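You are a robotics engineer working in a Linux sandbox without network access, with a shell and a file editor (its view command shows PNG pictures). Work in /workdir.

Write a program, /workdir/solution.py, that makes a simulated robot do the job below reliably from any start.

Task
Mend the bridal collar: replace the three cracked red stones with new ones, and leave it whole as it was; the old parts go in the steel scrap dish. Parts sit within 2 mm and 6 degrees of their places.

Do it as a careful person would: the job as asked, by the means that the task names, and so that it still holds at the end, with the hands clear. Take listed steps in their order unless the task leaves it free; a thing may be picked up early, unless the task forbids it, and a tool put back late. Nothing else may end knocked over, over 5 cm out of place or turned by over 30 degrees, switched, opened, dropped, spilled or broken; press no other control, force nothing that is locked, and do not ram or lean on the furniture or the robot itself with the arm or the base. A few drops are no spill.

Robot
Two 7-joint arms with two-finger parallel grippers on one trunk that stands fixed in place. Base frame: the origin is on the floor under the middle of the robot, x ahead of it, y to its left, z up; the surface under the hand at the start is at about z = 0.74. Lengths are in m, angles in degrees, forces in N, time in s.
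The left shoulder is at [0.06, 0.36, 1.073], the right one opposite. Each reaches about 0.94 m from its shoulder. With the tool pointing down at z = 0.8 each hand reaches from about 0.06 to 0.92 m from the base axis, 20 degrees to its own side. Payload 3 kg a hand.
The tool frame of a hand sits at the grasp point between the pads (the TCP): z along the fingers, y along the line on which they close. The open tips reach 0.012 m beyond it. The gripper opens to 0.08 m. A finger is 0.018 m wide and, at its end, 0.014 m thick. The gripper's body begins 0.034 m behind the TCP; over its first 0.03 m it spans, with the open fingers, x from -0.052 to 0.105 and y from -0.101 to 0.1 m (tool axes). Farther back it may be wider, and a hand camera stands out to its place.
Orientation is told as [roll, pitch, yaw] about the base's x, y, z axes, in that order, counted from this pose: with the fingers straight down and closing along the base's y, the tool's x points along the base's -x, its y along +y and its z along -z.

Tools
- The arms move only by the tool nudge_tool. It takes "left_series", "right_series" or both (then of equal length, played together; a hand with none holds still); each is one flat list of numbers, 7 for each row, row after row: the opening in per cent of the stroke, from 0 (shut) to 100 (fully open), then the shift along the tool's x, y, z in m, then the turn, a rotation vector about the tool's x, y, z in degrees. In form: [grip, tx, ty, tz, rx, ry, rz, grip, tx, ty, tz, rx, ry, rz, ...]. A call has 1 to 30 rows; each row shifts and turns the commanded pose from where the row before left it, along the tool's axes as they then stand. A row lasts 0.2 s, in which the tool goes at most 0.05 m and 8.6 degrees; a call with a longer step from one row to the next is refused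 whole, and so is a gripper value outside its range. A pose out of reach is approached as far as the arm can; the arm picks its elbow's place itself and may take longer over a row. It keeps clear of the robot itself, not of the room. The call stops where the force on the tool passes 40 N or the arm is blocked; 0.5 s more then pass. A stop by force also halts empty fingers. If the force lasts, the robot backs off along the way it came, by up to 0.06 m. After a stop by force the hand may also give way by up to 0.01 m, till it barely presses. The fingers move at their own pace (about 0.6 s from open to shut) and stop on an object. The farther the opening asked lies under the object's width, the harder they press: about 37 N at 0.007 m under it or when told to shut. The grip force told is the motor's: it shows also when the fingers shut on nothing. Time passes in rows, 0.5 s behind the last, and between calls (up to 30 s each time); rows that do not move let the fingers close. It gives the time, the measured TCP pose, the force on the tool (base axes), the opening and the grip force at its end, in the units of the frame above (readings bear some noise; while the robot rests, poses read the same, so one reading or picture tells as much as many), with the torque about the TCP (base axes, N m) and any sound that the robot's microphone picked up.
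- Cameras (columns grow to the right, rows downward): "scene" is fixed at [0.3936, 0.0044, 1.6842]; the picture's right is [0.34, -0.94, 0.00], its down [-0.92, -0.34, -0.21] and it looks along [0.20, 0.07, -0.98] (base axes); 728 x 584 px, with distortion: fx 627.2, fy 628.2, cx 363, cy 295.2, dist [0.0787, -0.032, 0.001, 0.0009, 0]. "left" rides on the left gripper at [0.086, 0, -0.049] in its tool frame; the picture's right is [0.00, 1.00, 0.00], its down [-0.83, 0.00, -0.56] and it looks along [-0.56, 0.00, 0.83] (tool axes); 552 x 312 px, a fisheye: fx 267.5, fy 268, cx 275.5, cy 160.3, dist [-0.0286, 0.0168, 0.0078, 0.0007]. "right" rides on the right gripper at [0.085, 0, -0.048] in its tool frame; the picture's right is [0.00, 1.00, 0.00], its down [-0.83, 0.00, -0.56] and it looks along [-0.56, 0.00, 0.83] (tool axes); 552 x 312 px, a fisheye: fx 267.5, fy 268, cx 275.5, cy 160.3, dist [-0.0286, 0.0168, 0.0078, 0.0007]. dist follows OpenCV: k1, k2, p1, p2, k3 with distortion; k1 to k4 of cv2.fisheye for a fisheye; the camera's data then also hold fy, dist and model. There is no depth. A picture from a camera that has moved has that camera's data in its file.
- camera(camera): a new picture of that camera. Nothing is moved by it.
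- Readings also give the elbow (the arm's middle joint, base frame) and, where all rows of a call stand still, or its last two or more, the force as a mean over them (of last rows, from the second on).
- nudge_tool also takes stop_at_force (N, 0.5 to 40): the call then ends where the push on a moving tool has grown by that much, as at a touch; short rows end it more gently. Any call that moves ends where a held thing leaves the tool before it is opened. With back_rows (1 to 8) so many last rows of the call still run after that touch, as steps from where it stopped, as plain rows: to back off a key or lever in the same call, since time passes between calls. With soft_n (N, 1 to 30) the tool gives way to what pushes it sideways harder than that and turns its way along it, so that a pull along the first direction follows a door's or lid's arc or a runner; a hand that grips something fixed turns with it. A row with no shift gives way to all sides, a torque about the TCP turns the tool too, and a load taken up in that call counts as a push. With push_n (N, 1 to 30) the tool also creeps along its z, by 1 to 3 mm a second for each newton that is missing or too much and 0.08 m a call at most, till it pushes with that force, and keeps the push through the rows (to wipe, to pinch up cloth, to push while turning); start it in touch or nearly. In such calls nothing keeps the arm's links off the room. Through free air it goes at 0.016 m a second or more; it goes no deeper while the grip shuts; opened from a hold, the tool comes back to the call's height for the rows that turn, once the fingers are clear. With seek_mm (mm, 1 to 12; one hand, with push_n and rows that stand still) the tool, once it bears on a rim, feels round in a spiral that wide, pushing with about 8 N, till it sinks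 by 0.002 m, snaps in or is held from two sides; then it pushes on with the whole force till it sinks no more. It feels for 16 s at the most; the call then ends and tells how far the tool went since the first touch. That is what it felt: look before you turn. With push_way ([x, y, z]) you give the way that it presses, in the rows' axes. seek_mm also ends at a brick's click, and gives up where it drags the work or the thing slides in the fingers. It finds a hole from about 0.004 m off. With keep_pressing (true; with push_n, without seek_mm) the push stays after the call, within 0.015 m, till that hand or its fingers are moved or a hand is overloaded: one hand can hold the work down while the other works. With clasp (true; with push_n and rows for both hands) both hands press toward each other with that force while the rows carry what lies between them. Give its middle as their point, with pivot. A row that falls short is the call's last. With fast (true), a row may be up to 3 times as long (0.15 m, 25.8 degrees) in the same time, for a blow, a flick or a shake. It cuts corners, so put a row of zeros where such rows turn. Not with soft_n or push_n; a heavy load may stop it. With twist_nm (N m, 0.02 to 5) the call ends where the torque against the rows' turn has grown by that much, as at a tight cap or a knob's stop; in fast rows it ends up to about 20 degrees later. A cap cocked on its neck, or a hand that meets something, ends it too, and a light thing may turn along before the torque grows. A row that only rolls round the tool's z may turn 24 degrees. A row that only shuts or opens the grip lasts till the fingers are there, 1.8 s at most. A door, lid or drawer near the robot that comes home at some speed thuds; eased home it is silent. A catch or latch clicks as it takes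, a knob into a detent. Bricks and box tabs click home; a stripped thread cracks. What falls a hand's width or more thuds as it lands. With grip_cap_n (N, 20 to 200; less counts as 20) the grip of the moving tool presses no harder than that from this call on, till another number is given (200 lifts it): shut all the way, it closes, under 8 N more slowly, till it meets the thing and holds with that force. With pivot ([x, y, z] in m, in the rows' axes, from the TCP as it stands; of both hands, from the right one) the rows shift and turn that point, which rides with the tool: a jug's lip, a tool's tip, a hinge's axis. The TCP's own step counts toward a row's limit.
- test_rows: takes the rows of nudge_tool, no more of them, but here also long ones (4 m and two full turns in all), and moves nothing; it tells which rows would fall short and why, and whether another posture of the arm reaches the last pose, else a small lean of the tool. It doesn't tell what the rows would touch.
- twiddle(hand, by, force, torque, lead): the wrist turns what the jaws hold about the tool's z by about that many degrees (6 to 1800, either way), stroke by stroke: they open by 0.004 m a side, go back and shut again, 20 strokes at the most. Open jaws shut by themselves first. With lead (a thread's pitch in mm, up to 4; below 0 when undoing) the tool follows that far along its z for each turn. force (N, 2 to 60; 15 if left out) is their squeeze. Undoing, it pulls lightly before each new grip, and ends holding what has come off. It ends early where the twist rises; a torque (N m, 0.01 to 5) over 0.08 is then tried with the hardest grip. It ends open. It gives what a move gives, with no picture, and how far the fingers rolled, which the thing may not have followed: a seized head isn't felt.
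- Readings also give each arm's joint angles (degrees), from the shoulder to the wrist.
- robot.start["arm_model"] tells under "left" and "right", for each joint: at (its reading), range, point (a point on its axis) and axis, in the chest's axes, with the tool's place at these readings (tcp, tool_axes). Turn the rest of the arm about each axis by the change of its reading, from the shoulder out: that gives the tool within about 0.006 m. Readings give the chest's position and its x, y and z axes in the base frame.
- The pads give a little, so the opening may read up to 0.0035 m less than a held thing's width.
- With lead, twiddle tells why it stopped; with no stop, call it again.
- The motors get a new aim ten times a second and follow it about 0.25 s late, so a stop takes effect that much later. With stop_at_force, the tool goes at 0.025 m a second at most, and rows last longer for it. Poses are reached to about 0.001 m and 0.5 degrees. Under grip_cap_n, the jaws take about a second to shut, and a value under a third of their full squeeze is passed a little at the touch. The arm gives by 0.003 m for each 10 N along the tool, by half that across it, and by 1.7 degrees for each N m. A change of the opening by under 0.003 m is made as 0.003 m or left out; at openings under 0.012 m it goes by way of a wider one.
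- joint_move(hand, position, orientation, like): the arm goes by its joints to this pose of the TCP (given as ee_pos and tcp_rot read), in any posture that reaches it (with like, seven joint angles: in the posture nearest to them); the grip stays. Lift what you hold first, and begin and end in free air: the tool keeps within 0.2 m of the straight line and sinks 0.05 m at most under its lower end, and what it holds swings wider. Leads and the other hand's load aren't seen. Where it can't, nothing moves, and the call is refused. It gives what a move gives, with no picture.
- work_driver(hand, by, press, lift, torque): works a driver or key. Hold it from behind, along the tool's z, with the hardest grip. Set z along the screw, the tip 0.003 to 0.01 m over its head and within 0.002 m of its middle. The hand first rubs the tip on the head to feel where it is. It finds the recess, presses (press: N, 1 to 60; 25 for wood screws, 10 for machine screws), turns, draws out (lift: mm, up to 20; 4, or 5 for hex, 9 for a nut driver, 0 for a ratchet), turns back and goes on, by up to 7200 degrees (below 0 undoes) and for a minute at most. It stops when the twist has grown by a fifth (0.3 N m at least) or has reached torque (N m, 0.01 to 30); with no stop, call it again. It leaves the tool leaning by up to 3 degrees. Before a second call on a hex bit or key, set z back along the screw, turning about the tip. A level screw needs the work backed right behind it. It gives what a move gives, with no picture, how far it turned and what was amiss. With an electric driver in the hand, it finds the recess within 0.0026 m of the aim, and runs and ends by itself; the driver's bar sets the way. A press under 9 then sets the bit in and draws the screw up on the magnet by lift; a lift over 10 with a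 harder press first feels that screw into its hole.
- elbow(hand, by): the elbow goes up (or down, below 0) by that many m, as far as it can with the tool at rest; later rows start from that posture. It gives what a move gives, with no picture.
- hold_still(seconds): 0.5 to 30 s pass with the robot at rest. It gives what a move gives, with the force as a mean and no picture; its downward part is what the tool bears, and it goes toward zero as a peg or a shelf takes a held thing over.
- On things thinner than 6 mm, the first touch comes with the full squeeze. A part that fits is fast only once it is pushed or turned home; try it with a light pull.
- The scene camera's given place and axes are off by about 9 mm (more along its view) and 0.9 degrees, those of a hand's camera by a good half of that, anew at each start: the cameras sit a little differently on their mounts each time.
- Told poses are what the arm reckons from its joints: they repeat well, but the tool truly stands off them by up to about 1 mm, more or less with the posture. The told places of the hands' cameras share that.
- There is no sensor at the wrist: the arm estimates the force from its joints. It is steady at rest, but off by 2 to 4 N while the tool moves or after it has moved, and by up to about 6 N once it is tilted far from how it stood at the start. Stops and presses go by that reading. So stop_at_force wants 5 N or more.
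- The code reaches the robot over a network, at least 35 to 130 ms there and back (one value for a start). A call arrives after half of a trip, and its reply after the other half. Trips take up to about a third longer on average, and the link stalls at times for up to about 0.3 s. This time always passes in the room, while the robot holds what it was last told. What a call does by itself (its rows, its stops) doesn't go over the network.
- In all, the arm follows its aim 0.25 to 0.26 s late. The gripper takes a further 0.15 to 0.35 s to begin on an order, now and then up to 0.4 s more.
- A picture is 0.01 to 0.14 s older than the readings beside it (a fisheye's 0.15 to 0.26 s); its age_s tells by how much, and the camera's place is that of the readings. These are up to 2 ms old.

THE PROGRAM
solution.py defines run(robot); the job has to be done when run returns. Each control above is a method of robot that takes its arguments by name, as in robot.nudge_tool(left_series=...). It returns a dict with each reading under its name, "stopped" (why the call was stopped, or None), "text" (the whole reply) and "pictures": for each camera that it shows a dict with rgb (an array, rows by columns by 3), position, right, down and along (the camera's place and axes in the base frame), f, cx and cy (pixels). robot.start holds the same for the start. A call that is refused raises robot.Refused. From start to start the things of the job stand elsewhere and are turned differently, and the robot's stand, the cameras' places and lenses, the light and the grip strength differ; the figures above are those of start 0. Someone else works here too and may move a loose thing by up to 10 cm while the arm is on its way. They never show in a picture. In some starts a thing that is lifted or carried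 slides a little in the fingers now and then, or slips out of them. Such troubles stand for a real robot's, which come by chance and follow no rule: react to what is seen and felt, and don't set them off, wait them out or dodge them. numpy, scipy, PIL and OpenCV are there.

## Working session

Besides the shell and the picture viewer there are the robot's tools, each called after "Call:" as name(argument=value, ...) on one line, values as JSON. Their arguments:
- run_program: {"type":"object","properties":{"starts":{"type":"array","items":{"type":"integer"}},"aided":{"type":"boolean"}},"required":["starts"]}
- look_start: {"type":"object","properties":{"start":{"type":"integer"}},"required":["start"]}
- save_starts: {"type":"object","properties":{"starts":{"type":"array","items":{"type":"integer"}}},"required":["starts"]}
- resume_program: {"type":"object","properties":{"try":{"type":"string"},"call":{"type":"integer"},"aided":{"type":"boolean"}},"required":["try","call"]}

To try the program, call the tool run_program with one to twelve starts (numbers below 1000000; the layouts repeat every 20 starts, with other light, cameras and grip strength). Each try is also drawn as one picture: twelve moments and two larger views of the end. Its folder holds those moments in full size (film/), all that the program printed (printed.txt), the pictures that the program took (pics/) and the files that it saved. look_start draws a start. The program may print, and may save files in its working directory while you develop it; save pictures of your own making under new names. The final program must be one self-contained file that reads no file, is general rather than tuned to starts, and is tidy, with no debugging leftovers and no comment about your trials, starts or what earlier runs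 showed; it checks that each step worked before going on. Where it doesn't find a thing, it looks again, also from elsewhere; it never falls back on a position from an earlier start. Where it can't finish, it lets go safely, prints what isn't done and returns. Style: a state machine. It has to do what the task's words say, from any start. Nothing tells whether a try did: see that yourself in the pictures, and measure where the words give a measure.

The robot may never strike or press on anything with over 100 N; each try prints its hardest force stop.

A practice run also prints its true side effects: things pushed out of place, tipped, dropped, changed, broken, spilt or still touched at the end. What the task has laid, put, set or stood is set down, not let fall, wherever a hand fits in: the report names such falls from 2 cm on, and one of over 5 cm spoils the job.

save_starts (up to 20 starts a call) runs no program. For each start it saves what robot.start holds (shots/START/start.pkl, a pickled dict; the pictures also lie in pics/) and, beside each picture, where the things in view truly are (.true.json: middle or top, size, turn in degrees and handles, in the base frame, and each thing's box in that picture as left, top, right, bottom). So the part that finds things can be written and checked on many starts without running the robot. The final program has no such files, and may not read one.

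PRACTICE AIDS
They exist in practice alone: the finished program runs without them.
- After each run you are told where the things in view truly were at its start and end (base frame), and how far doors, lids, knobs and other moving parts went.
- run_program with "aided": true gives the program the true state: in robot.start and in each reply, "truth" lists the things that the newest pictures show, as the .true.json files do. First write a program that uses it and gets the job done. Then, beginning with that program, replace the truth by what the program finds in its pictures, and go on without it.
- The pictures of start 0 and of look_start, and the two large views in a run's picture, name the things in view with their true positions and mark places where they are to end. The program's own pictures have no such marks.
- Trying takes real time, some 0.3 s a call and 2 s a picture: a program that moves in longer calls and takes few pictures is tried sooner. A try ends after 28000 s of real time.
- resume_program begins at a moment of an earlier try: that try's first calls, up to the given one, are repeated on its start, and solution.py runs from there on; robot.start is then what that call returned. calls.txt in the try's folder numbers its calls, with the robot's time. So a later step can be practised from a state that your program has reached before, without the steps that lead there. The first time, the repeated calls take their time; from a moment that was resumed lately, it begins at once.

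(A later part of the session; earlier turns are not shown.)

```bash
cd /workdir && cat src/a_base.py src/b_vision.py
```

```text
"""Mend the bridal collar: pull the cracked red stones, scrap them, and click new ones in.

All seeing is done with the hand cameras, which are first calibrated on the collar itself.
Lengths are in m, angles in rad unless named in degrees, and places in the base frame.
"""
import re
from contextlib import suppress
from dataclasses import dataclass, field, replace
from enum import Enum, auto
from itertools import product

import cv2
import numpy as np
from scipy.optimize import least_squares, minimize
from scipy.spatial.transform import Rotation

HANDS = ("left", "right")
SIDE = {"left": 1, "right": -1}
UP = np.array([0.0, 0.0, 1.0])
DOWNWARD = np.diag([-1.0, 1.0, -1.0])       # tool axes at roll = pitch = yaw = 0
SHOULDER = {hand: np.array([0.06, 0.36 * SIDE[hand], 1.073]) for hand in HANDS}
STROKE = 0.08
AJAR = 0.026                                # the opening with which the fingers go round a stone
TIP = 0.0123                                # the fingertips end this far beyond the TCP
DEPTH = 0.008                               # and the middle of a held stone lies this far beyond it
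PITCHES = np.radians(range(-30, 51, 10))    # what the gripper's body allows close over the table
WRIST = 0.207                               # from the wrist's joints to the TCP
EASY_REACH = 0.675                          # from shoulder to wrist
PARKED = {"left": np.array([0.51, 0.39, 1.19]), "right": np.array([0.51, -0.34, 1.19])}
ELBOW_ROOM = {"left": 0.52, "right": 0.39}  # how far out an elbow may go: a wall stands close on the right
TOUCH = 5                                   # N
MOST_STEPS, MOST_SETBACKS = 300, 20

TABLE = 0.74
BOARD = TABLE + 0.009
DISH_FLOOR = BOARD + 0.004
SEATED = BOARD + 0.0105                     # height of the middle of a stone in its seat
UNCLICKED = 0.0012                          # a stone that is loose in its seat stands this much higher
HOVER = BOARD + 0.042                       # height at which a stone is carried, clear of everything
HALF = 0.008                                # from a stone's middle to its top, and to its peg's end
RING, PITCH = 0.088, np.radians(22)         # the collar's seats lie on this arc
PATTERN = "RWRGRGRWR"                       # red, white and green stones along it
RED_SLOTS = [slot for slot, colour in enumerate(PATTERN) if colour == "R"]
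CRACKED = 3
CRACK_LEVEL = 0.17                          # a gem is cracked if pale lines cover this share of its face
# Pairs of circles (radius, height over the stone's middle) that span gem, collet and peg.
STONE = np.array([[7.4, 4.4], [6.1, 7.8], [8.1, -4.8], [9.4, 3.7], [2.1, -4.8], [2.1, -8.6]]) / 1000


class Setback(Exception):
    """A step has failed in a way that a fresh look may mend."""


def unit(v):
    return v / np.linalg.norm(v, axis=-1, keepdims=True)


def norm(v):
    return np.linalg.norm(v, axis=-1)


def turn(vector):
    return Rotation.from_rotvec(vector).as_matrix()


def heading(angle):
    return np.stack([np.cos(angle), np.sin(angle), np.zeros_like(angle)], -1)


def at_height(point, z):
    return np.array([point[0], point[1], z])


def wrap(angle):
    return (angle + np.pi) % (2 * np.pi) - np.pi


def across(axis):
    """Two unit vectors square to the axis and to each other."""
    first = unit(np.cross(axis, UP if abs(axis[2]) < 0.9 else [1.0, 0.0, 0.0]))
    return np.array([first, np.cross(axis, first)])


def circle(count):
    return heading(np.arange(count) * 2 * np.pi / count)[:, :2]


def grid(*ranges):
    return np.stack(np.meshgrid(*ranges, indexing="ij"), -1)


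def attitude(yaw, lean=(0.0, 0.0)):
    """Tool axes: pointing down and turned by the yaw, then the wrist leaned over that way."""
    return turn([-lean[1], lean[0], 0.0]) @ turn(UP * yaw) @ DOWNWARD


def pitched(yaw, pitch):
    """Tool axes pitched about the closing line; a pitch over zero raises the camera."""
    return attitude(yaw, pitch * heading(yaw))


def ramp(x, low, high):
    return np.clip((x - low) / (high - low), 0, 1)


def disc(radius):
    return cv2.getStructuringElement(cv2.MORPH_ELLIPSE, (2 * int(radius) + 1,) * 2)


# ---------------------------------------------------------------- things

@dataclass
class Collar:
    pose: np.ndarray = None     # x, y of the arc's centre, and the bearing of the middle seat
    top = BOARD + 0.003
    radius = RING + 0.017

    def outward(self, slot):
        return heading(self.pose[2] + (np.asarray(slot) - 4) * PITCH)

    def flat(self, slot):
        """The bearing of the outermost of the six flat sides of a slot's seat."""
        return self.pose[2] + np.pi / 3 * round((slot - 4) * PITCH / (np.pi / 3))

    def middle(self):
        return at_height(self.pose, SEATED) + RING / 2 * self.outward(4)

    def seat(self, slot):
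        """Where the middle of a stone is when it sits in this slot."""
        return at_height(self.pose, SEATED) + RING * self.outward(slot)

    def distance(self, points):
        """Level distance from the band, below zero over it."""
        offset = points[..., :2] - self.pose[:2]
        past = abs(wrap(np.arctan2(offset[..., 1], offset[..., 0]) - self.pose[2])) - 4.45 * PITCH
        return np.maximum(abs(norm(offset) - RING) - 0.017, past * RING)


@dataclass
class Box:
    name: str
    half: tuple                 # half lengths of the sides
    top: float
    foot: float                 # the height at which a side that faces the camera stands out against the board
    pose: np.ndarray = None     # x, y, yaw

    @property
    def radius(self):
        return np.hypot(*self.half)

    def middle(self):
        return at_height(self.pose, self.top)

    def axes(self):
        return turn(UP * self.pose[2])[:2, :2]

    def local(self, points):
        return (points[..., :2] - self.pose[:2]) @ self.axes()

    def place(self, local, z):
        flat = self.pose[:2] + np.asarray(local) @ self.axes().T
        return np.concatenate([flat, np.broadcast_to(z, flat.shape[:-1])[..., None]], -1)

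    def distance(self, points):
        """Level distance from the outline, below zero inside it."""
        over = abs(self.local(points)) - self.half
        return norm(np.maximum(over, 0)) + np.minimum(over.max(-1), 0)


@dataclass(eq=False)
class Stone:
    middle: np.ndarray
    axis: np.ndarray = None     # from the peg to the gem; None until seen from close by
    kind: str = "unknown"       # "new", "cracked", "other", or "unknown" while its gem is hidden

    def tilt(self):
        """In degrees: 0 on its peg, 180 on its gem."""
        return np.degrees(np.arccos(np.clip(self.axis[2], -1, 1)))

    def rest_height(self):
        """How high its middle is over a flat top when it touches that, tilted as it is."""
        rims = np.array([[0.004, HALF], [0.009, 0.0037], [0.0083, -0.0045], [0.0022, -HALF]])
        return (rims[:, 0] * norm(self.axis[:2]) - rims[:, 1] * self.axis[2]).max()


@dataclass
class Camera:
    """How a camera sits on its hand, and the gains that take out its colour cast."""
    lens: np.ndarray
    axes: np.ndarray            # right, down and along as columns, in the tool frame
    gains: np.ndarray

    def moved(self, change):
        return Camera(self.lens + change[:3], self.axes @ turn(change[3:6]), self.gains)


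# ---------------------------------------------------------------- seeing

class View:
    """A picture of a hand camera with its geometry and its colour measures."""

    def __init__(self, camera, picture, tcp, tool, gap):
        self.taken, self.tcp, self.tool = (picture, tcp, tool, gap), tcp, tool
        self.at, self.axes = tcp + tool @ camera.lens, tool @ camera.axes
        self.focal = np.array([picture["f"], picture["fy"]])
        self.centre = np.array([picture["cx"], picture["cy"]])
        self.angles = np.linspace(0, 1.45, 300)
        self.bent = self.angles * np.polyval([*picture["dist"][::-1], 1], self.angles ** 2)
        self.rgb = cv2.GaussianBlur((picture["rgb"] * camera.gains).astype(np.float32), (0, 0), 0.6)
        r, g, b = cv2.split(self.rgb)
        self.red = (r - 1.7 * g + 0.7 * b) / (r + 12)
        self.green = (g - r) / (g + 12)
        self.gold = (g - b) / (g + 8)
        self.white = b / (np.maximum(r, g) + 8) * (b > 1.3 * np.percentile(b, 45))
        self.warm = ramp((r - b) / (r + 8), 0.1, 0.3)       # wood or gold
        self.clear = cv2.erode((self.rgb.max(2) > 4).astype(np.uint8), disc(2))
        finger = grid([-0.012, 0.012], [-0.002, 0.016], [TIP, -0.03]).reshape(-1, 3)
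        link = grid([-0.015, 0.015], [0.0, 0.035], [-0.03]).reshape(-1, 3)
        for side in (-1, 1):
            corners = (np.vstack([finger, link]) + [0, gap / 2, 0]) * [1, side, 1]
            cv2.fillConvexPoly(self.clear, cv2.convexHull(self.pixel(tcp + corners @ tool.T).astype(np.int32)), 0)

    def pixel(self, points):
        local = (points - self.at) @ self.axes
        radius = norm(local[..., :2]) + 1e-12
        bent = np.interp(np.arctan2(radius, local[..., 2]), self.angles, self.bent, right=9)
        return self.centre + self.focal * local[..., :2] * (bent / radius)[..., None]

    def ray(self, pixels):
        """Unit rays in the camera's own axes."""
        flat = (pixels - self.centre) / self.focal
        bent = norm(flat) + 1e-12
        angle = np.interp(bent, self.bent, self.angles)
        return np.concatenate([flat * (np.sin(angle) / bent)[..., None], np.cos(angle)[..., None]], -1)

    def sample(self, points, *images):
        """The images' values where a grid of points shows, and whether it shows at all."""
        where = self.pixel(points).astype(np.float32)
        seen = cv2.remap(self.clear, where, None, cv2.INTER_NEAREST) > 0
        return [cv2.remap(image, where, None, cv2.INTER_LINEAR) for image in images] + [seen]

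    def shows(self, point, margin=0.011):
        return self.sample((point + margin * circle(8) @ across(unit(point - self.at)))[None])[0].all()


def blobs(view, measure, level):
    """Convex patches where a colour measure is high: the ray to the middle of each, and its angular radius."""
    mask = (cv2.resize(measure, None, fx=2, fy=2) > level).astype(np.uint8)
    mask = cv2.morphologyEx(cv2.morphologyEx(mask, cv2.MORPH_OPEN, np.ones((3, 3))), cv2.MORPH_CLOSE, disc(3))
    for contour in cv2.findContours(mask, cv2.RETR_EXTERNAL, cv2.CHAIN_APPROX_SIMPLE)[0]:
        outline = (cv2.convexHull(contour)[:, 0] - 0.5) / 2
        if cv2.contourArea(outline.astype(np.float32)) < 12:
            continue
        rays = view.ray(outline)
        middle = unit(rays.mean(0))
        rays /= (rays @ middle)[:, None]
        after = np.roll(rays, -1, 0)
        areas = abs(np.cross(rays - middle, after - middle) @ middle) / 2
        yield unit(areas @ (rays + after + middle)), np.sqrt(areas.sum() / np.pi)


def gem_rise(slant):
    """How high over a stone's middle the centre of its gem seems to be, seen at this slant."""
    return np.interp(np.degrees(slant), [20, 35, 50, 65], [0.0042, 0.0047, 0.0052, 0.0055])


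@dataclass
class Gem:
    colour: str
    ray: np.ndarray             # in the camera's own axes
    place: np.ndarray           # of its stone's middle, if that sits in the collar
    error: float                # how far off that may be


def find_gems(view):
    """Red, green and white patches of the size that a gem in the collar would have."""
    gems = []
    for colour, measure, level, blur in (("R", view.red, 0.27, 1), ("G", view.green, 0.2, 1), ("W", view.white, 0.55, 2)):
        for ray, size in blobs(view, measure, level):
            way = view.axes @ ray
            slant = np.arccos(-way[2])
            if slant > 1.25:
                continue
            distance = (SEATED + gem_rise(slant) - view.at[2]) / way[2]
            place = view.at + distance * way
            share = size * distance / (0.0072 * np.cos(0.85 * slant) ** 0.45)
            if 0.62 < share < 1.25 and view.shows(place, 0.008):
                error = blur * (0.0001 + 0.0012 * distance + 0.003 * max(0.9 - share, 0)) / np.cos(slant)
                gems.append(Gem(colour, ray, at_height(place, SEATED), error))
    return gems


def match_gems(collar, gems, within):
    """Pairs of slot and gem that agree in colour and place."""
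    pairs = []
    for slot, (colour, seat) in enumerate(zip(PATTERN, collar.seat(range(9)))):
        near = [gem for gem in gems if gem.colour == colour and norm(gem.place - seat) < within + 3 * gem.error]
        if near:
            pairs.append((slot, min(near, key=lambda gem: norm(gem.place - seat))))
    return pairs


def fit_collar(collar, gems, limits=(0.012, 0.005, 0.002)):
    """The collar's pose refined on the gems about it, and the pairs that bear it out."""
    prior = collar.pose

    def misfit(pose):
        seats = Collar(pose).seat([slot for slot, _ in pairs])
        off = [(seat - gem.place)[:2] / gem.error for seat, (_, gem) in zip(seats, pairs)]
        return np.r_[np.ravel(off), (pose - prior) / [0.01, 0.01, 0.05]]

    for limit in limits:
        pairs = match_gems(collar, gems, limit)
        if len(pairs) < 2:
            return collar, []
        collar = Collar(least_squares(misfit, collar.pose, loss="soft_l1", x_scale=[0.001, 0.001, 0.01]).x)
    return collar, pairs


def snap_collar(rough, gems, turns=(0,)):
    """Like fit_collar, from a pose that may be 3 cm off, and turned by any of these degrees."""
    trials = [rough]
    for turned in (Collar(rough.pose + [0, 0, np.radians(by)]) for by in turns):
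        for slot, gem in match_gems(turned, gems, 0.03):
            trials.append(Collar(turned.pose + gem.place - turned.seat(slot)))
    best = max(trials, key=lambda trial: sum(0.02 - norm(gem.place - trial.seat(slot)) for slot, gem in match_gems(trial, gems, 0.012)))
    return fit_collar(best, gems, (0.012, 0.012))


def stays(collar, slot, before, after):
    """Whether the coloured gems in the other slots show at the same places in two views."""
    first, second = (dict(match_gems(collar, gems, 0.012)) for gems in (before, after))
    both = [other for other in first if other in second and other != slot and PATTERN[other] != "W"]
    return bool(both) and max(norm(first[other].place - second[other].place) for other in both) < 0.0015


def calibrate(camera, views, collar):
    """The camera, set on its hand so that all its views of the collar agree, and the collar as they show it."""
    seen = [(i, slot, gem.ray) for i, view in enumerate(views) for slot, gem in snap_collar(collar, find_gems(view))[1]]
    if len(seen) < 3.5 * len(views):
        raise Setback("too few gems were seen to calibrate a camera")
    index, slots, rays = map(np.array, zip(*seen))
    tcps, tools = np.array([view.tcp for view in views])[index], np.array([view.tool for view in views])[index]

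    def misfit(p):
        trial, play = camera.moved(p), p[9:].reshape(-1, 3)     # each posture has a small error of its own
        ways = np.einsum("nij,nj->ni", tools @ trial.axes, rays)
        to_gem = Collar(p[6:9]).seat(slots) + gem_rise(np.arccos(-ways[:, 2]))[:, None] * UP
        to_gem -= tcps + tools @ trial.lens + play[index]
        off = np.cross(to_gem, ways) / (0.0001 + 0.001 * norm(to_gem))[:, None]
        return np.r_[p[:3] / 0.006, p[3:6] / 0.009, p[9:] / 0.0004, off.ravel()]

    start = np.r_[np.zeros(6), collar.pose, np.zeros(3 * len(views))]
    fit = least_squares(misfit, start, loss="soft_l1", f_scale=1.5, x_scale=0.001)
    if np.percentile(abs(fit.fun), 85) > 2.5 or abs(fit.x[9:]).max() > 0.003:
        raise Setback("the views of the collar don't agree")
    return camera.moved(fit.x), Collar(fit.x[6:9])


FACE = grid(*[np.linspace(-0.0075, 0.0075, 41)] * 2)
FACE_MIDDLE = norm(FACE) < 0.005


def gem_faces(views, stone):
    """The face of a stone's gem as the best few of the views show it."""
    top = stone.middle + 0.0068 * stone.axis
    good = [view for view in views if unit(view.at - top) @ stone.axis > 0.55 and view.shows(top, 0.007)]
    good.sort(key=lambda view: norm(view.at - top) / (unit(view.at - top) @ stone.axis))
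    return [view.sample(top + FACE @ across(stone.axis), view.rgb)[0] for view in good[:3]]


def crack_share(faces):
    """The share of a gem that thin pale lines cover; glints pass from view to view, cracks stay."""
    lines = [cv2.morphologyEx(face[..., 1] / (face[..., 0] + 5), cv2.MORPH_TOPHAT, disc(5)) for face in faces]
    return np.percentile([(line[FACE_MIDDLE] > 0.1).mean() for line in lines], 35) if faces else 0.0


def kind_of(views, stone):
    faces = gem_faces(views, stone)
    if not faces:
        return "unknown"
    pixels = np.vstack([face[FACE_MIDDLE] for face in faces])
    r, g, b = pixels[np.argsort(pixels[:, 1] / (pixels[:, 0] + 5))[:len(pixels) // 3]].mean(0)
    if r - 1.7 * g + 0.7 * b < 0.35 * r or b - g > 0.19 * (r - g):
        return "other"
    return "cracked" if crack_share(faces) > CRACK_LEVEL else "new"


def stone_maps(view, points, step):
    """Over a grid of points: how much is gem, how much is stone of any part, and where each can be told."""
    red, gold, seen = view.sample(points, view.red, view.gold)
    fine, wide = disc(max(0.0012 / step, 1)), disc(0.012 / step)
    gem = ramp(cv2.morphologyEx(red, cv2.MORPH_CLOSE, fine), 0.12, 0.42)
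    rich = cv2.morphologyEx(np.maximum(gold, 0.7 * gem - 0.1), cv2.MORPH_CLOSE, fine)
    lowest = cv2.erode(np.where(seen, cv2.GaussianBlur(rich, (0, 0), 0.001 / step), np.float32(1)), wide)
    ground = cv2.dilate(np.where(seen, lowest, np.float32(-1)), wide)
    body = np.maximum(ramp((rich - ground) / np.maximum(0.55 - ground, 0.1), 0.2, 0.75), gem)
    return gem * seen, body * seen, seen, ramp(ground, 0.52, 0.42) * seen


def spot_stones(view, bench, middle, radius):
    """Places within a square about the middle where something like a loose stone shows, likeliest first."""
    collar, step = bench.collar, 0.0015
    span = np.arange(-radius - 0.03, radius + 0.03, step)
    points = grid(middle[0] + span, middle[1] + span, [BOARD + 0.005])[:, :, 0]
    gem, body, seen, _ = stone_maps(view, points, step)
    ways = unit(points - view.at)
    foot, waist, crown = (view.at + ways * ((z - view.at[2]) / ways[..., 2:]) for z in (BOARD, SEATED, SEATED + 0.005))
    wire = abs(norm(foot[..., :2] - collar.pose[:2]) - RING) < 0.012
    body = np.where(wire | (collar.distance(foot) < 0.001) | (collar.distance(waist) < -0.005), gem, body)
    for seat in collar.seat(bench.filled()):
        body[norm((crown - seat)[..., :2]) < 0.012] = 0
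    reach = norm(grid(*[np.arange(-13, 14) * step] * 2))
    core, ring = reach < 0.008, (reach > 0.015) & (reach < 0.0195)
    score = cv2.filter2D(body.astype(np.float32), -1, core / core.sum() - ring / ring.sum())
    peaks = (score == cv2.dilate(score, disc(9))) & (score > 0.45) & (ways[..., 2] < -0.4)
    peaks &= (abs(points - middle)[..., :2].max(-1) < radius) & (cv2.erode(seen.astype(np.uint8), disc(6)) > 0)
    return list(points[peaks][np.argsort(-score[peaks])])


class Patch:
    """The part of a view about a stone, against which a model of the stone is held."""
    STEP, WAYS, RIM = 0.0005, circle(24).astype(np.float32), circle(20)

    def __init__(self, view, middle, collar):
        self.at, self.distance = view.at, norm(middle - view.at)
        way = unit(middle - view.at)
        self.axes = np.vstack([across(way), way]).T
        flat = grid(*[np.arange(-64, 64) * self.STEP] * 2)
        points = middle + flat @ self.axes[:, :2].T
        *maps, telling = stone_maps(view, points, self.STEP)
        ways = unit(points - view.at)
        for z in (collar.top, SEATED + 0.004):      # gold can't be told from the collar's gold behind it
            telling = telling * (collar.distance(view.at + ways * ((z - view.at[2]) / ways[..., 2:])) > 0)
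        maps.append(telling)
        self.gem, self.body, self.gem_weight, self.body_weight = (m[32:-32, 32:-32].ravel() for m in maps)
        self.extent = self.WAYS @ flat[32:-32, 32:-32].reshape(-1, 2).T.astype(np.float32)

    def misfit(self, middle, axis, blur):
        rims = middle + STONE[:, 1, None, None] * axis + STONE[:, 0, None, None] * (self.RIM @ across(axis))
        local = (rims - self.at) @ self.axes
        flat = local[..., :2] * self.distance / local[..., 2:]
        extent = (flat.reshape(3, -1, 2) @ self.WAYS.T).max(1).astype(np.float32)
        gem, collet, peg = ramp((self.extent - extent[..., None]).max(1), blur, -blur)
        body, side = np.maximum(gem, collet), (self.at - middle) @ axis
        if side < 0:
            gem, body = gem * (1 - collet), body * (1 - peg)
        return np.r_[(gem - self.gem) * self.gem_weight, 0.7 * (body - self.body) * self.body_weight]


def settle(patches, middle, axis, blur, rounds, shifts=np.eye(3), tilting=False):
    """Move the model stone along the given ways towards what the patches show: misfit, middle and axis."""
    count = len(shifts) + 2 * tilting

    def moved(step):
        swing = step[-2:] @ across(axis) / HALF if tilting else 0
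        return middle + step[:len(shifts)] @ shifts, unit(axis + swing)

    def misfit(step):
        return np.concatenate([patch.misfit(*moved(step), blur) for patch in patches])

    for _ in range(rounds):
        here = misfit(np.zeros(count))
        slopes = np.array([(misfit(step) - here) / 0.0002 for step in np.eye(count) * 0.0002])
        normal = slopes @ slopes.T
        step = -np.linalg.solve(normal + np.eye(count) * (0.001 * np.trace(normal) + 1), slopes @ here)
        middle, axis = moved(step * min(1, 0.003 / (abs(step).max() + 1e-9)))
    return (misfit(np.zeros(count)) ** 2).sum() / (900 * len(patches)), middle, axis


def fit_stone(views, guess, collar):
    """The stone that several views show near the guess, however it lies; None if they show none."""
    guess = settle([Patch(view, guess, collar) for view in views], guess, UP, 0.004, 4)[1]
    patches = [Patch(view, guess, collar) for view in views]
    axes = [UP, -UP] + [np.r_[np.sin(t) * way, np.cos(t)] for t in np.radians([40, 90, 135]) for way in circle(6)]
    rough = sorted((settle(patches, guess, axis, 0.0015, 2, tilting=True) for axis in axes), key=lambda fit: fit[0])
    fine = [settle(patches, *fit[1:], 0.0008, 8, tilting=True) for fit in rough[:3]]
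    cost, middle, axis = min(fine, key=lambda fit: fit[0])
    if cost > 0.24 or not TABLE + 0.003 < middle[2] < BOARD + 0.03 or min(p.body.sum() for p in patches) < 300:
        return None
    if abs(axis[2]) > 0.96:
        _, middle, axis = settle(patches, middle, UP * np.sign(axis[2]), 0.0008, 3)
    return Stone(middle, axis, kind_of(views, Stone(middle, axis)))


def follow_stone(view, stone, collar, shifts, gem_only=False):
    """How far along the given ways one view shows a known stone to be off; None if it doesn't show it."""
    patch = Patch(view, stone.middle, collar)
    if gem_only:
        patch.body_weight = patch.body_weight * 0
    middle = settle([patch], stone.middle, stone.axis, 0.002, 3, shifts)[1]
    cost, middle, _ = settle([patch], middle, stone.axis, 0.0008, 4, shifts)
    if cost > 0.3 or (patch.gem if gem_only else patch.body).sum() < 150 or norm(middle - stone.middle) > 0.006:
        return None
    return middle - stone.middle


def shows_stone(view, stone, collar):
    """Whether something like a stone fills the place where this one should be."""
    return Patch(view, stone.middle, collar).body.reshape(64, 64)[22:42, 22:42].mean() > 0.6


def board_colour(view, board):
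    floor = board.place(grid(*[np.linspace(-half, half, 40) for half in board.half]), BOARD)
    rgb, warm, seen = view.sample(floor, view.rgb, view.warm)
    bare = seen & (warm < 0.7)
    if bare.sum() < 20:
        raise Setback("the board isn't in view")
    return np.percentile(rgb[bare], 40, axis=0)


def steeliness(view, board):
    """High where the picture is grey, and lighter than the board."""
    return (ramp(view.rgb.mean(2) / board_colour(view, board).mean(), 1.08, 1.3) * (1 - view.warm)).astype(np.float32)


def locate(shape, views, measures, middle, radius, yaws):
    """Search about the middle for the shape, over which the measures are high; None if it isn't there."""
    step = 0.004
    span = np.arange(-radius - shape.radius, radius + shape.radius, step)
    points = grid(middle[0] + span, middle[1] + span, [shape.top])[:, :, 0]
    total, weight = 0, 1e-9
    for view, measure in zip(views, measures):
        values, seen = view.sample(points, measure)
        share = seen * unit(view.at - points)[..., 2] ** 6
        total, weight = total + share * (values - 0.5), weight + share
    picture, near = (total / weight).astype(np.float32), abs(points[..., :2] - middle[:2]).max(-1) < radius
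    size = int((shape.radius + 0.016) / step)
    cells, best, found = grid(*[np.arange(-size, size + 1) * step] * 2), 0.4, None
    for yaw in np.radians(yaws):
        distance = replace(shape, pose=np.array([0, 0, yaw])).distance(cells)
        inside, outside = (distance < 0) & (distance > -0.03), (distance > 0) & (distance < 0.016)
        score = near * cv2.filter2D(picture, -1, inside / inside.sum() - outside / outside.sum())
        if score.max() > best:
            best, found = score.max(), replace(shape, pose=np.r_[points.reshape(-1, 3)[score.argmax(), :2], yaw])
    return found


def edge_contrast(box, view, measure, width):
    """Along each side, by how much the measure is higher inside the box's outline than outside, and where that shows."""
    normals = np.array([[1, 0], [0, 1], [-1, 0], [0, -1]])[:, None]
    edges = (normals + np.linspace(-0.85, 0.85, 24)[:, None] * normals[..., ::-1]) * box.half
    heights = np.where(((box.local(view.at) - edges) * normals).sum(-1) > 0, box.foot, box.top)
    values, seen = zip(*(view.sample(box.place(edges + d * width * normals, heights), measure)
                         for d in (-1, -0.4, 0.4, 1)))
    return (values[0] + values[1] - values[2] - values[3]) / 2 * (seen[0] & seen[3]), seen[0] & seen[3]


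def trim_box(box, views, measures):
    """The box with its edges set on the outline that the views show."""
    scale = np.array([0.001, 0.001, 0.001 / max(box.half)])

    def dullness(step, start, width):
        trial = replace(box, pose=start + step * scale)
        return -sum(edge_contrast(trial, view, measure, width)[0].sum() for view, measure in zip(views, measures))

    for width in (0.008, 0.002):
        options = {"initial_simplex": np.vstack([np.zeros(3), np.eye(3) * width * 600]), "xatol": 0.1, "fatol": 0.5}
        step = minimize(dullness, np.zeros(3), (box.pose, width), "Nelder-Mead", options=options).x
        box = replace(box, pose=box.pose + step * scale)
    return box


def follow_dish(dish, view):
    """The dish set on its bright rim in a view from close above."""
    light = np.log(view.rgb.mean(2) + 5)
    dish = trim_box(dish, [view], [light])
    contrast, seen = edge_contrast(dish, view, light, 0.003)
    if ((contrast > 0.1).sum(1) >= np.maximum(0.6 * seen.sum(1), 6)).sum() < 3:
        raise Setback("the dish isn't where it was")
    return dish


def find_box(box, views, measures, middle, radius):
    found = locate(box, views, measures, middle, radius, range(-90, 90, 3 if box.radius > 0.1 else 6))
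    if found is None:
        raise Setback(f"the {box.name} isn't to be seen")
    return trim_box(found, views, measures)


def find_collar(views, middle, radius):
    rough = locate(Collar(), views, [view.warm for view in views], middle, radius, range(0, 360, 5))
    if rough is None:
        raise Setback("the collar isn't to be seen")
    collar, pairs = snap_collar(rough, [gem for view in views for gem in find_gems(view)], range(-60, 61, 4))
    return collar if len(pairs) > 3 else rough
```

```bash
cd /workdir && cat src/c_motion.py
```

```text
# ---------------------------------------------------------------- the room

def hand_points(gap):
    """Points on the outside of a hand, in its tool frame."""
    def points(*ranges):
        return grid(*ranges).reshape(-1, 3)

    finger = np.vstack([points([-0.009, 0, 0.009], [0, 0.007, 0.014], [TIP, 0.003, -0.007]),
                        points([-0.012, 0.012], [0, 0.012, 0.025], [-0.02])]) + [0, gap / 2, 0]
    body = np.vstack([points(np.linspace(-half, half, 4), np.linspace(-0.1, 0.1, 13), [z])
                      for half, z in ((0.036, -0.034), (0.053, -0.045))])
    camera = np.vstack([points([x], np.linspace(-0.03, 0.03, 5), [z]) for x, z in ((0.075, -0.034), (0.107, -0.058))])
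    wrist = points([-0.06, 0.06], [-0.1, 0.1], [-0.07, -0.2])
    return np.vstack([finger, finger * [1, -1, 1], body, camera, wrist])


@dataclass
class Bench:
    """What is known of the things on the table."""
    board: Box = None
    collar: Collar = None
    block: Box = None
    dish: Box = None
    slots: dict = field(default_factory=dict)   # red slot: "sound", "cracked", "empty" or "placed" (not clicked)
    loose: list = field(default_factory=list)   # stones that lie about
    scrap: list = field(default_factory=list)   # places of the stones in the dish, in its own frame

    def slots_that_are(self, *states):
        return [slot for slot, state in self.slots.items() if state in states]

    def filled(self):
        return [slot for slot in range(9) if self.slots.get(slot) != "empty"]

    def boxes(self):
        return [box for box in (self.block, self.board) if box]

    def floor(self, point):
        """The height of the top that lies under a point."""
        if self.dish and self.dish.distance(point) < 0:
            return DISH_FLOOR
        return next((box.top for box in self.boxes() if box.distance(point) < 0), TABLE)

    def clearance(self, poses, gap, but=None):
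        """The room that is left round a hand at each pose, one stone aside; room from above counts threefold."""
        if not self.collar:
            return np.ones(len(poses))
        tcps, tools = map(np.array, zip(*poses))
        points = tcps[:, None] + hand_points(gap) @ tools.transpose(0, 2, 1)
        z = points[..., 2]
        stones = [Stone(seat, UP) for seat in self.collar.seat(self.filled())] + self.loose
        prisms = [(-1, TABLE), (self.collar.distance(points), self.collar.top)]
        prisms += [(box.distance(points) - (0.004 if box is self.board else 0), box.top) for box in self.boxes()]
        if self.dish:
            edge = self.dish.distance(points)
            prisms += [(edge, DISH_FLOOR), (abs(edge + 0.003) - 0.003, self.dish.top)]
            stones += [Stone(self.dish.place(spot, DISH_FLOOR + HALF)) for spot in self.scrap]
        for stone in (stone for stone in stones if stone is not but):
            radius = 0.013 if stone.axis is None else 0.0095
            prisms.append((norm((points - stone.middle)[..., :2]) - radius, stone.middle[2] + 0.009))
        card = self.board.half[0] + 0.02 + 0.58 * (z - TABLE) - self.board.local(points)[..., 0]
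        return np.min([card.min(1)] + [np.maximum(edge, 3 * (z - top)).min(1) for edge, top in prisms], axis=0)


# ---------------------------------------------------------------- moving

class Arm:
    """One arm: its last readings, its camera, and the stone that it holds (in the tool frame)."""

    def __init__(self, robot, hand):
        self.robot, self.hand, self.side = robot, hand, SIDE[hand]
        self.opening, self.held, self.sounds, self.calibrated = STROKE, None, [], False
        self.read(robot.start)
        picture = robot.camera(camera=hand)["pictures"][hand]
        axes = Rotation.from_matrix(self.tool.T @ np.transpose([picture[way] for way in ("right", "down", "along")]))
        self.camera = Camera((picture["position"] - self.tcp) @ self.tool, axes.as_matrix(), np.ones(3))

    def read(self, reply):
        self.tcp = np.array(reply[self.hand + "_ee_pos"])
        self.tool = Rotation.from_euler("xyz", reply[self.hand + "_tcp_rot"], degrees=True).as_matrix() @ DOWNWARD
        self.gap, self.elbow = reply[self.hand + "_finger_gap"], np.array(reply[self.hand + "_elbow"])
        self.force = np.array(reply.get(self.hand + "_mean force", reply[self.hand + "_wrist_force"]))
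        heard = " ".join(line for line in reply["text"].splitlines() if line.startswith("heard"))
        self.sounds += re.findall(r"pop|snap", heard)

    def look(self):
        picture = self.robot.camera(camera=self.hand)["pictures"][self.hand]
        return View(self.camera, picture, self.tcp, self.tool, self.gap)

    def bearings(self, tool):
        """The yaw and the lean of a tool, as attitude takes them, with the yaw in this wrist's range."""
        back = -tool[:, 2]
        lean = back[:2] * np.arctan2(norm(back[:2]), back[2]) / (norm(back[:2]) + 1e-12)
        spin, middle = attitude(0, lean).T @ tool, -self.side * np.pi / 3
        return np.r_[middle + wrap(np.arctan2(spin[0, 1], spin[0, 0]) - middle), lean]

    def stretch(self, tcp, tool=DOWNWARD):
        """How far the arm has to reach from its shoulder to its wrist."""
        span = tcp - WRIST * tool[:, 2] - SHOULDER[self.hand]
        return np.hypot(norm(np.cross(span, tool[:, 2])) - 0.088, span @ tool[:, 2])

    def strain(self, tcp, tool):
        """Zero for an easy pose; over 1 for one that is too far or too near, or bends or twists the wrist too much."""
        way, stretch = unit((tcp - SHOULDER[self.hand])[:2]), self.stretch(tcp, tool)
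        yaw, *lean = np.degrees(self.bearings(tool))
        bend = 115 * stretch - 25 + way @ lean
        twist = abs(self.side * (yaw - np.degrees(np.arctan2(way[1], way[0]))) + 45) + abs([-way[1], way[0]] @ np.array(lean))
        return max(0, (stretch - EASY_REACH) / 0.04, (0.4 - stretch) / 0.12, (15 - bend) / 35, (twist - 70) / 70)

    def sweep(self, poses, step=0.04):
        """Poses a row apart, from the present one through the given ones."""
        corners, path = [np.r_[tcp, self.bearings(tool)] for tcp, tool in [(self.tcp, self.tool), *poses]], []
        for start, end in zip(corners, corners[1:]):
            rows = int(np.ceil(max(norm((end - start)[:3]) / step, norm((end - start)[3:]) / np.radians(7.5))))
            path += [(row[:3], attitude(row[3], row[4:])) for row in np.linspace(start, end, rows + 1)[1:]]
        return path

    def follow(self, path, rest=1, **options):
        """Go along the path and rest for some rows; returns why the arm was stopped, if it was."""
        steps = [np.r_[(tcp - tcp0) @ tool0, Rotation.from_matrix(tool0.T @ tool).as_rotvec(degrees=True)]
                 for (tcp0, tool0), (tcp, tool) in zip([(self.tcp, self.tool), *path], path)]
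        rows = [np.r_[100 * self.opening / STROKE, step] for step in steps + [np.zeros(6)] * rest]
        for first in range(0, len(rows), 30):
            reply = self.robot.nudge_tool(**{self.hand + "_series": np.ravel(rows[first:first + 30]).tolist()},
                                          **options)
            self.read(reply)
            if self.held and self.gap < 0.012:
                self.held = None
                raise Setback("a stone has slipped out of the fingers")
            if reply["stopped"]:
                return reply["stopped"]
        return None

    def mind_elbow(self):
        """Raise the elbow if it has swung aside; returns for how many rows it can't come too far out."""
        shoulder = SHOULDER[self.hand]
        outward = self.side * unit(np.cross(UP, self.tcp - WRIST * self.tool[:, 2] - shoulder))
        swung = (self.elbow - shoulder) @ outward
        if abs(swung) > 0.07 or (swung > 0.01 and self.side * self.elbow[1] > ELBOW_ROOM[self.hand] - 0.04):
            self.read(self.robot.elbow(hand=self.hand, by=0.3))
        return int(np.clip((ELBOW_ROOM[self.hand] - self.side * self.elbow[1]) / 0.01, 3, 15))

    def move(self, path, rest=1):
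        stopped = self.follow(path, rest)
        if stopped:
            raise Setback(f"the {self.hand} arm was {stopped}")

    def go(self, tcp, tool=None, step=0.04, rest=1):
        self.move(self.sweep([(tcp, self.tool if tool is None else tool)], step), rest)

    def creep(self, tcp, step):
        """Go there unless something is touched; a touch counts if it is felt twice at the same height."""
        for _ in range(4):
            before = self.tcp[2]
            if not self.follow(self.sweep([(tcp, self.tool)], step), stop_at_force=TOUCH):
                return True
            if before - self.tcp[2] < 0.001 or self.tcp[2] - tcp[2] < 0.002:
                break
        return False

    def lower(self, tcp, past=0.0):
        """Come down to the place and so far past it, in stages; returns how far above it the hand stays."""
        for height, step in ((0.014, 0.004), (0.007, 0.002), (-past, 0.0012)):
            if self.tcp[2] > tcp[2] + height and not self.creep(tcp + height * UP, step):
                break
        return self.tcp[2] - tcp[2]

    def rock(self, edge, way, degrees):
        """Tip the hand over that way about an edge."""
        tips = [turn(np.cross(UP, way) * angle) for angle in np.radians(np.arange(1.5, degrees + 1, 1.5))]
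        self.move([(edge + tip @ (self.tcp - edge), tip @ self.tool) for tip in tips])

    def rise(self):
        """Go straight up to the height at which stones are carried."""
        self.go(at_height(self.tcp, max(self.tcp[2], HOVER - DEPTH * self.tool[2, 2])), step=0.01)

    def set_fingers(self, opening):
        self.opening, self.held = opening, None
        self.follow([])

    def grasp(self, stone):
        self.set_fingers(0)
        if not 0.014 < self.gap < 0.021:
            raise Setback("the fingers didn't close on the stone")
        self.held = Stone((stone.middle - self.tcp) @ self.tool * [1, 0, 1], stone.axis @ self.tool, stone.kind)

    def load(self):
        """The held stone in the base frame."""
        return Stone(self.tcp + self.tool @ self.held.middle, self.tool @ self.held.axis, self.held.kind)


class Rig:
    """Moves one arm at a time clear of the things on the bench, while the other waits aside."""

    def __init__(self, robot, bench):
        self.arms, self.bench = [Arm(robot, hand) for hand in HANDS], bench
        self.swing = 0.0            # turns every view, so that a second look is taken from elsewhere

    def travel(self, tcp, tool, opening=None):
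        """Take the hand to the pose by the lowest way that is clear."""
        arm = self.arm
        ends = [(arm.tcp, arm.tool), (tcp, tool)]
        arm.opening = arm.opening if opening is None else opening
        gap = max(arm.gap, arm.opening)
        needed = min(0.015, self.bench.clearance(ends, gap).min() - 0.002)
        detours = [[(at_height(end, max(end[2], height)) - [back, 0, 0], axes) for end, axes in ends]
                   for height, back in product((0.8, 0.82, 0.86, 0.92), (0, 0.04, 0.1))]
        for detour in [[]] + detours:
            if self.bench.clearance(ends + arm.sweep(detour + ends[1:], 0.01), gap).min() >= needed:
                break
        else:
            raise Setback(f"there is no clear way for the {arm.hand} hand")
        path = arm.sweep(detour + ends[1:])
        while path:
            rows = arm.mind_elbow()
            arm.move(path[:rows], rest=int(rows >= len(path)))
            path = path[rows:]
        if norm(arm.tcp - tcp) > 0.003:
            arm.go(tcp, tool)
        if norm(arm.tcp - tcp) > 0.006 or norm(arm.tool - tool).max() > 0.06:
            raise Setback(f"the {arm.hand} hand doesn't reach its place")

    def park(self, arm):
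        self.arm = arm
        if norm(arm.tcp - PARKED[arm.hand]) > 0.01:
            self.travel(PARKED[arm.hand], DOWNWARD)

    def use(self, arm):
        self.park(next(other for other in self.arms if other is not arm))
        self.arm = arm

    def best_arm(self, *places):
        """The arm that reaches the first place, and the others too if one does; the left one if both do."""
        return min(self.arms, key=lambda arm: [max(arm.stretch(place), EASY_REACH) for place in places])

    def view(self, target, distance, lean=(20, 0), yaw=0):
        """Look towards the target from about that far, with the hand leaned and turned by these degrees."""
        arm, tool = self.arm, attitude(np.radians(yaw) + self.swing, np.radians(lean))
        tcp = target - tool @ (arm.camera.lens + distance * arm.camera.axes[:, 2])
        for _ in range(60):
            if arm.stretch(tcp, tool) > EASY_REACH + 0.01:
                tcp = tcp + 0.005 * unit(at_height(SHOULDER[arm.hand] - tcp, 0))
            elif self.bench.clearance([(tcp, tool)], STROKE)[0] < 0.025:
                tcp = tcp + [-0.003, 0, 0.003]
        self.travel(tcp, tool, STROKE)
        return arm.look()

    def peer(self, target, offset):
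        """Look at the target with the lens at this offset from it, or as near to there as the hand gets."""
        arm, lens = self.arm, target + turn(2 * self.swing * UP) @ offset
        tools = np.array([pitched(yaw, pitch) for yaw, pitch in product(np.radians(range(0, 360, 15)), PITCHES[2:-1])])
        turns = np.array([norm(arm.bearings(tool) - arm.bearings(arm.tool)) for tool in tools])
        for _ in range(15):
            right, down, along = (unit(target - lens) @ tools @ arm.camera.axes).T
            aside = (np.arctan2(right, along) / 0.6) ** 2 + (np.arctan2(down, along) / 0.2 + 0.45) ** 2
            poses = [(lens - tool @ arm.camera.lens, tool) for tool in tools]
            costs = np.where(aside < 1.5, aside + 0.5 * turns, np.inf)
            costs[self.bench.clearance(poses, STROKE) < 0.02] = np.inf
            strains = np.array([arm.strain(*pose) for pose in poses])
            costs = np.where(strains < 0.8, costs + 2 * strains ** 2, np.inf)
            if costs.min() < np.inf:
                self.travel(*poses[costs.argmin()], None if arm.held else STROKE)
                return arm.look()
            lens = lens + 0.01 * unit(SHOULDER[arm.hand] - lens) + 0.003 * UP
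        raise Setback(f"the {arm.hand} hand can't look there")


# ---------------------------------------------------------------- planning

def righting(axis):
    """For a stone held with this axis: the pitch that brings it nearest to upright, and the tilt that stays."""
    wanted, low, high = np.arctan2(axis[0], -axis[2]), PITCHES[0], PITCHES[-1]
    pitch = np.clip((low + high) / 2 + wrap(wanted - (low + high) / 2), low, high)
    return pitch, abs(wrap(wanted - pitch))


def resting_pose(held, spot, floor, tool):
    """The pose in which the held stone touches the floor at this spot."""
    return at_height(spot, floor + Stone(spot, tool @ held.axis).rest_height()) - tool @ held.middle, tool


def best_pose(arm, bench, poses, costs, but=None, ample=0.004):
    """The index of the pose with the best room for the fingers, at the least strain and cost (in mm of room)."""
    strains = np.array([arm.strain(*pose) for pose in poses])
    fit = np.flatnonzero(strains < 1)
    if len(fit):
        room = bench.clearance([poses[i] for i in fit], AJAR, but)
        best = np.argmax(1000 * np.minimum(room, ample) - strains[fit] ** 2 - np.asarray(costs)[fit])
        if room[best] > -0.002:
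            return fit[best]
    raise Setback(f"the {arm.hand} hand has no room or no reach there")


def grasp_pose(arm, bench, stone, turning):
    """Where to take a loose stone by its collet; if turning, so that it can be brought far towards upright."""
    if abs(stone.axis[2]) > 0.96:
        yaws = np.radians(range(0, 360, 10))
    else:
        yaws = np.arctan2(stone.axis[1], stone.axis[0]) + np.radians([-6, 0, 6, 174, 180, 186])
    poses, costs = [], []
    for yaw, pitch in product(yaws, PITCHES if turning else [0.0]):
        tool = pitched(yaw, pitch)
        axis = stone.axis @ tool
        next_pitch, tilt = righting(axis) if turning else (0.0, 0.0)
        lowest = (hand_points(AJAR) @ pitched(0, next_pitch)[2]).min()
        cost = 12 * tilt + 6 * abs(axis[1]) + (pitch - 0.1) ** 2 + (next_pitch - 0.1) ** 2
        for offset, depth in product((-3.5, -2, 0, 2, 3.5), (0, 1.3, 2.6)):
            held = Stone(np.array([offset / 1000, 0, DEPTH + depth / 1000]), axis)
            spare = resting_pose(held, np.zeros(3), 0, pitched(0, next_pitch))[0][2] + lowest
            poses.append((stone.middle - tool @ held.middle, tool))
            costs.append(cost + 0.04 * offset ** 2 + 0.15 * depth + 1000 * max(0.001 - spare, 0))
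    return poses[best_pose(arm, bench, poses, costs, stone)]


def seat_tool(arm, bench, slot):
    """The tool axes for work on a slot: the pads face flats of its seat, and the camera is over other gems."""
    tools = [attitude(bench.collar.flat(slot) + way * np.pi / 2) for way in (-1, 1)]
    poses = [(bench.collar.seat(slot) + 0.02 * UP, tool) for tool in tools]
    return tools[best_pose(arm, bench, poses, [-0.4 * min(gems, 3) for gems in (8 - slot, slot)])]


def staging_pose(rig, spots):
    """Where to set the held stone down as near to upright as may be: at a free spot that both arms reach."""
    arm, bench, poses, costs = rig.arm, rig.bench, [], []
    for spot in spots:
        crowding = max([0.08 - norm((stone.middle - spot)[:2]) for stone in bench.loose] + [0])
        beyond = max(max(other.stretch(spot) for other in rig.arms) - EASY_REACH + 0.03, 0)
        for yaw in np.radians(range(0, 360, 30)):
            poses.append(resting_pose(arm.held, spot, bench.floor(spot), pitched(yaw, righting(arm.held.axis)[0])))
            costs.append(200 * crowding + 200 * beyond + 3 * norm(spot - arm.tcp))
    return poses[best_pose(arm, bench, poses, costs)]


def scrap_pose(arm, bench):
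    """Where to set the held stone down in the dish, beside those that are there."""
    spots = grid([-0.012, 0, 0.012], [-0.027, 0, 0.027]).reshape(-1, 2)
    spots = [spot for spot in spots if all(norm(spot - other) > 0.022 for other in bench.scrap)] or spots
    options = list(product(spots, bench.dish.pose[2] + np.radians([0, 90, 180, 270])))
    poses = [resting_pose(arm.held, bench.dish.place(spot, 0), DISH_FLOOR, attitude(yaw)) for spot, yaw in options]
    return poses[best_pose(arm, bench, poses, [20 * abs(spot[0]) for spot, _ in options], ample=0.008)]
```

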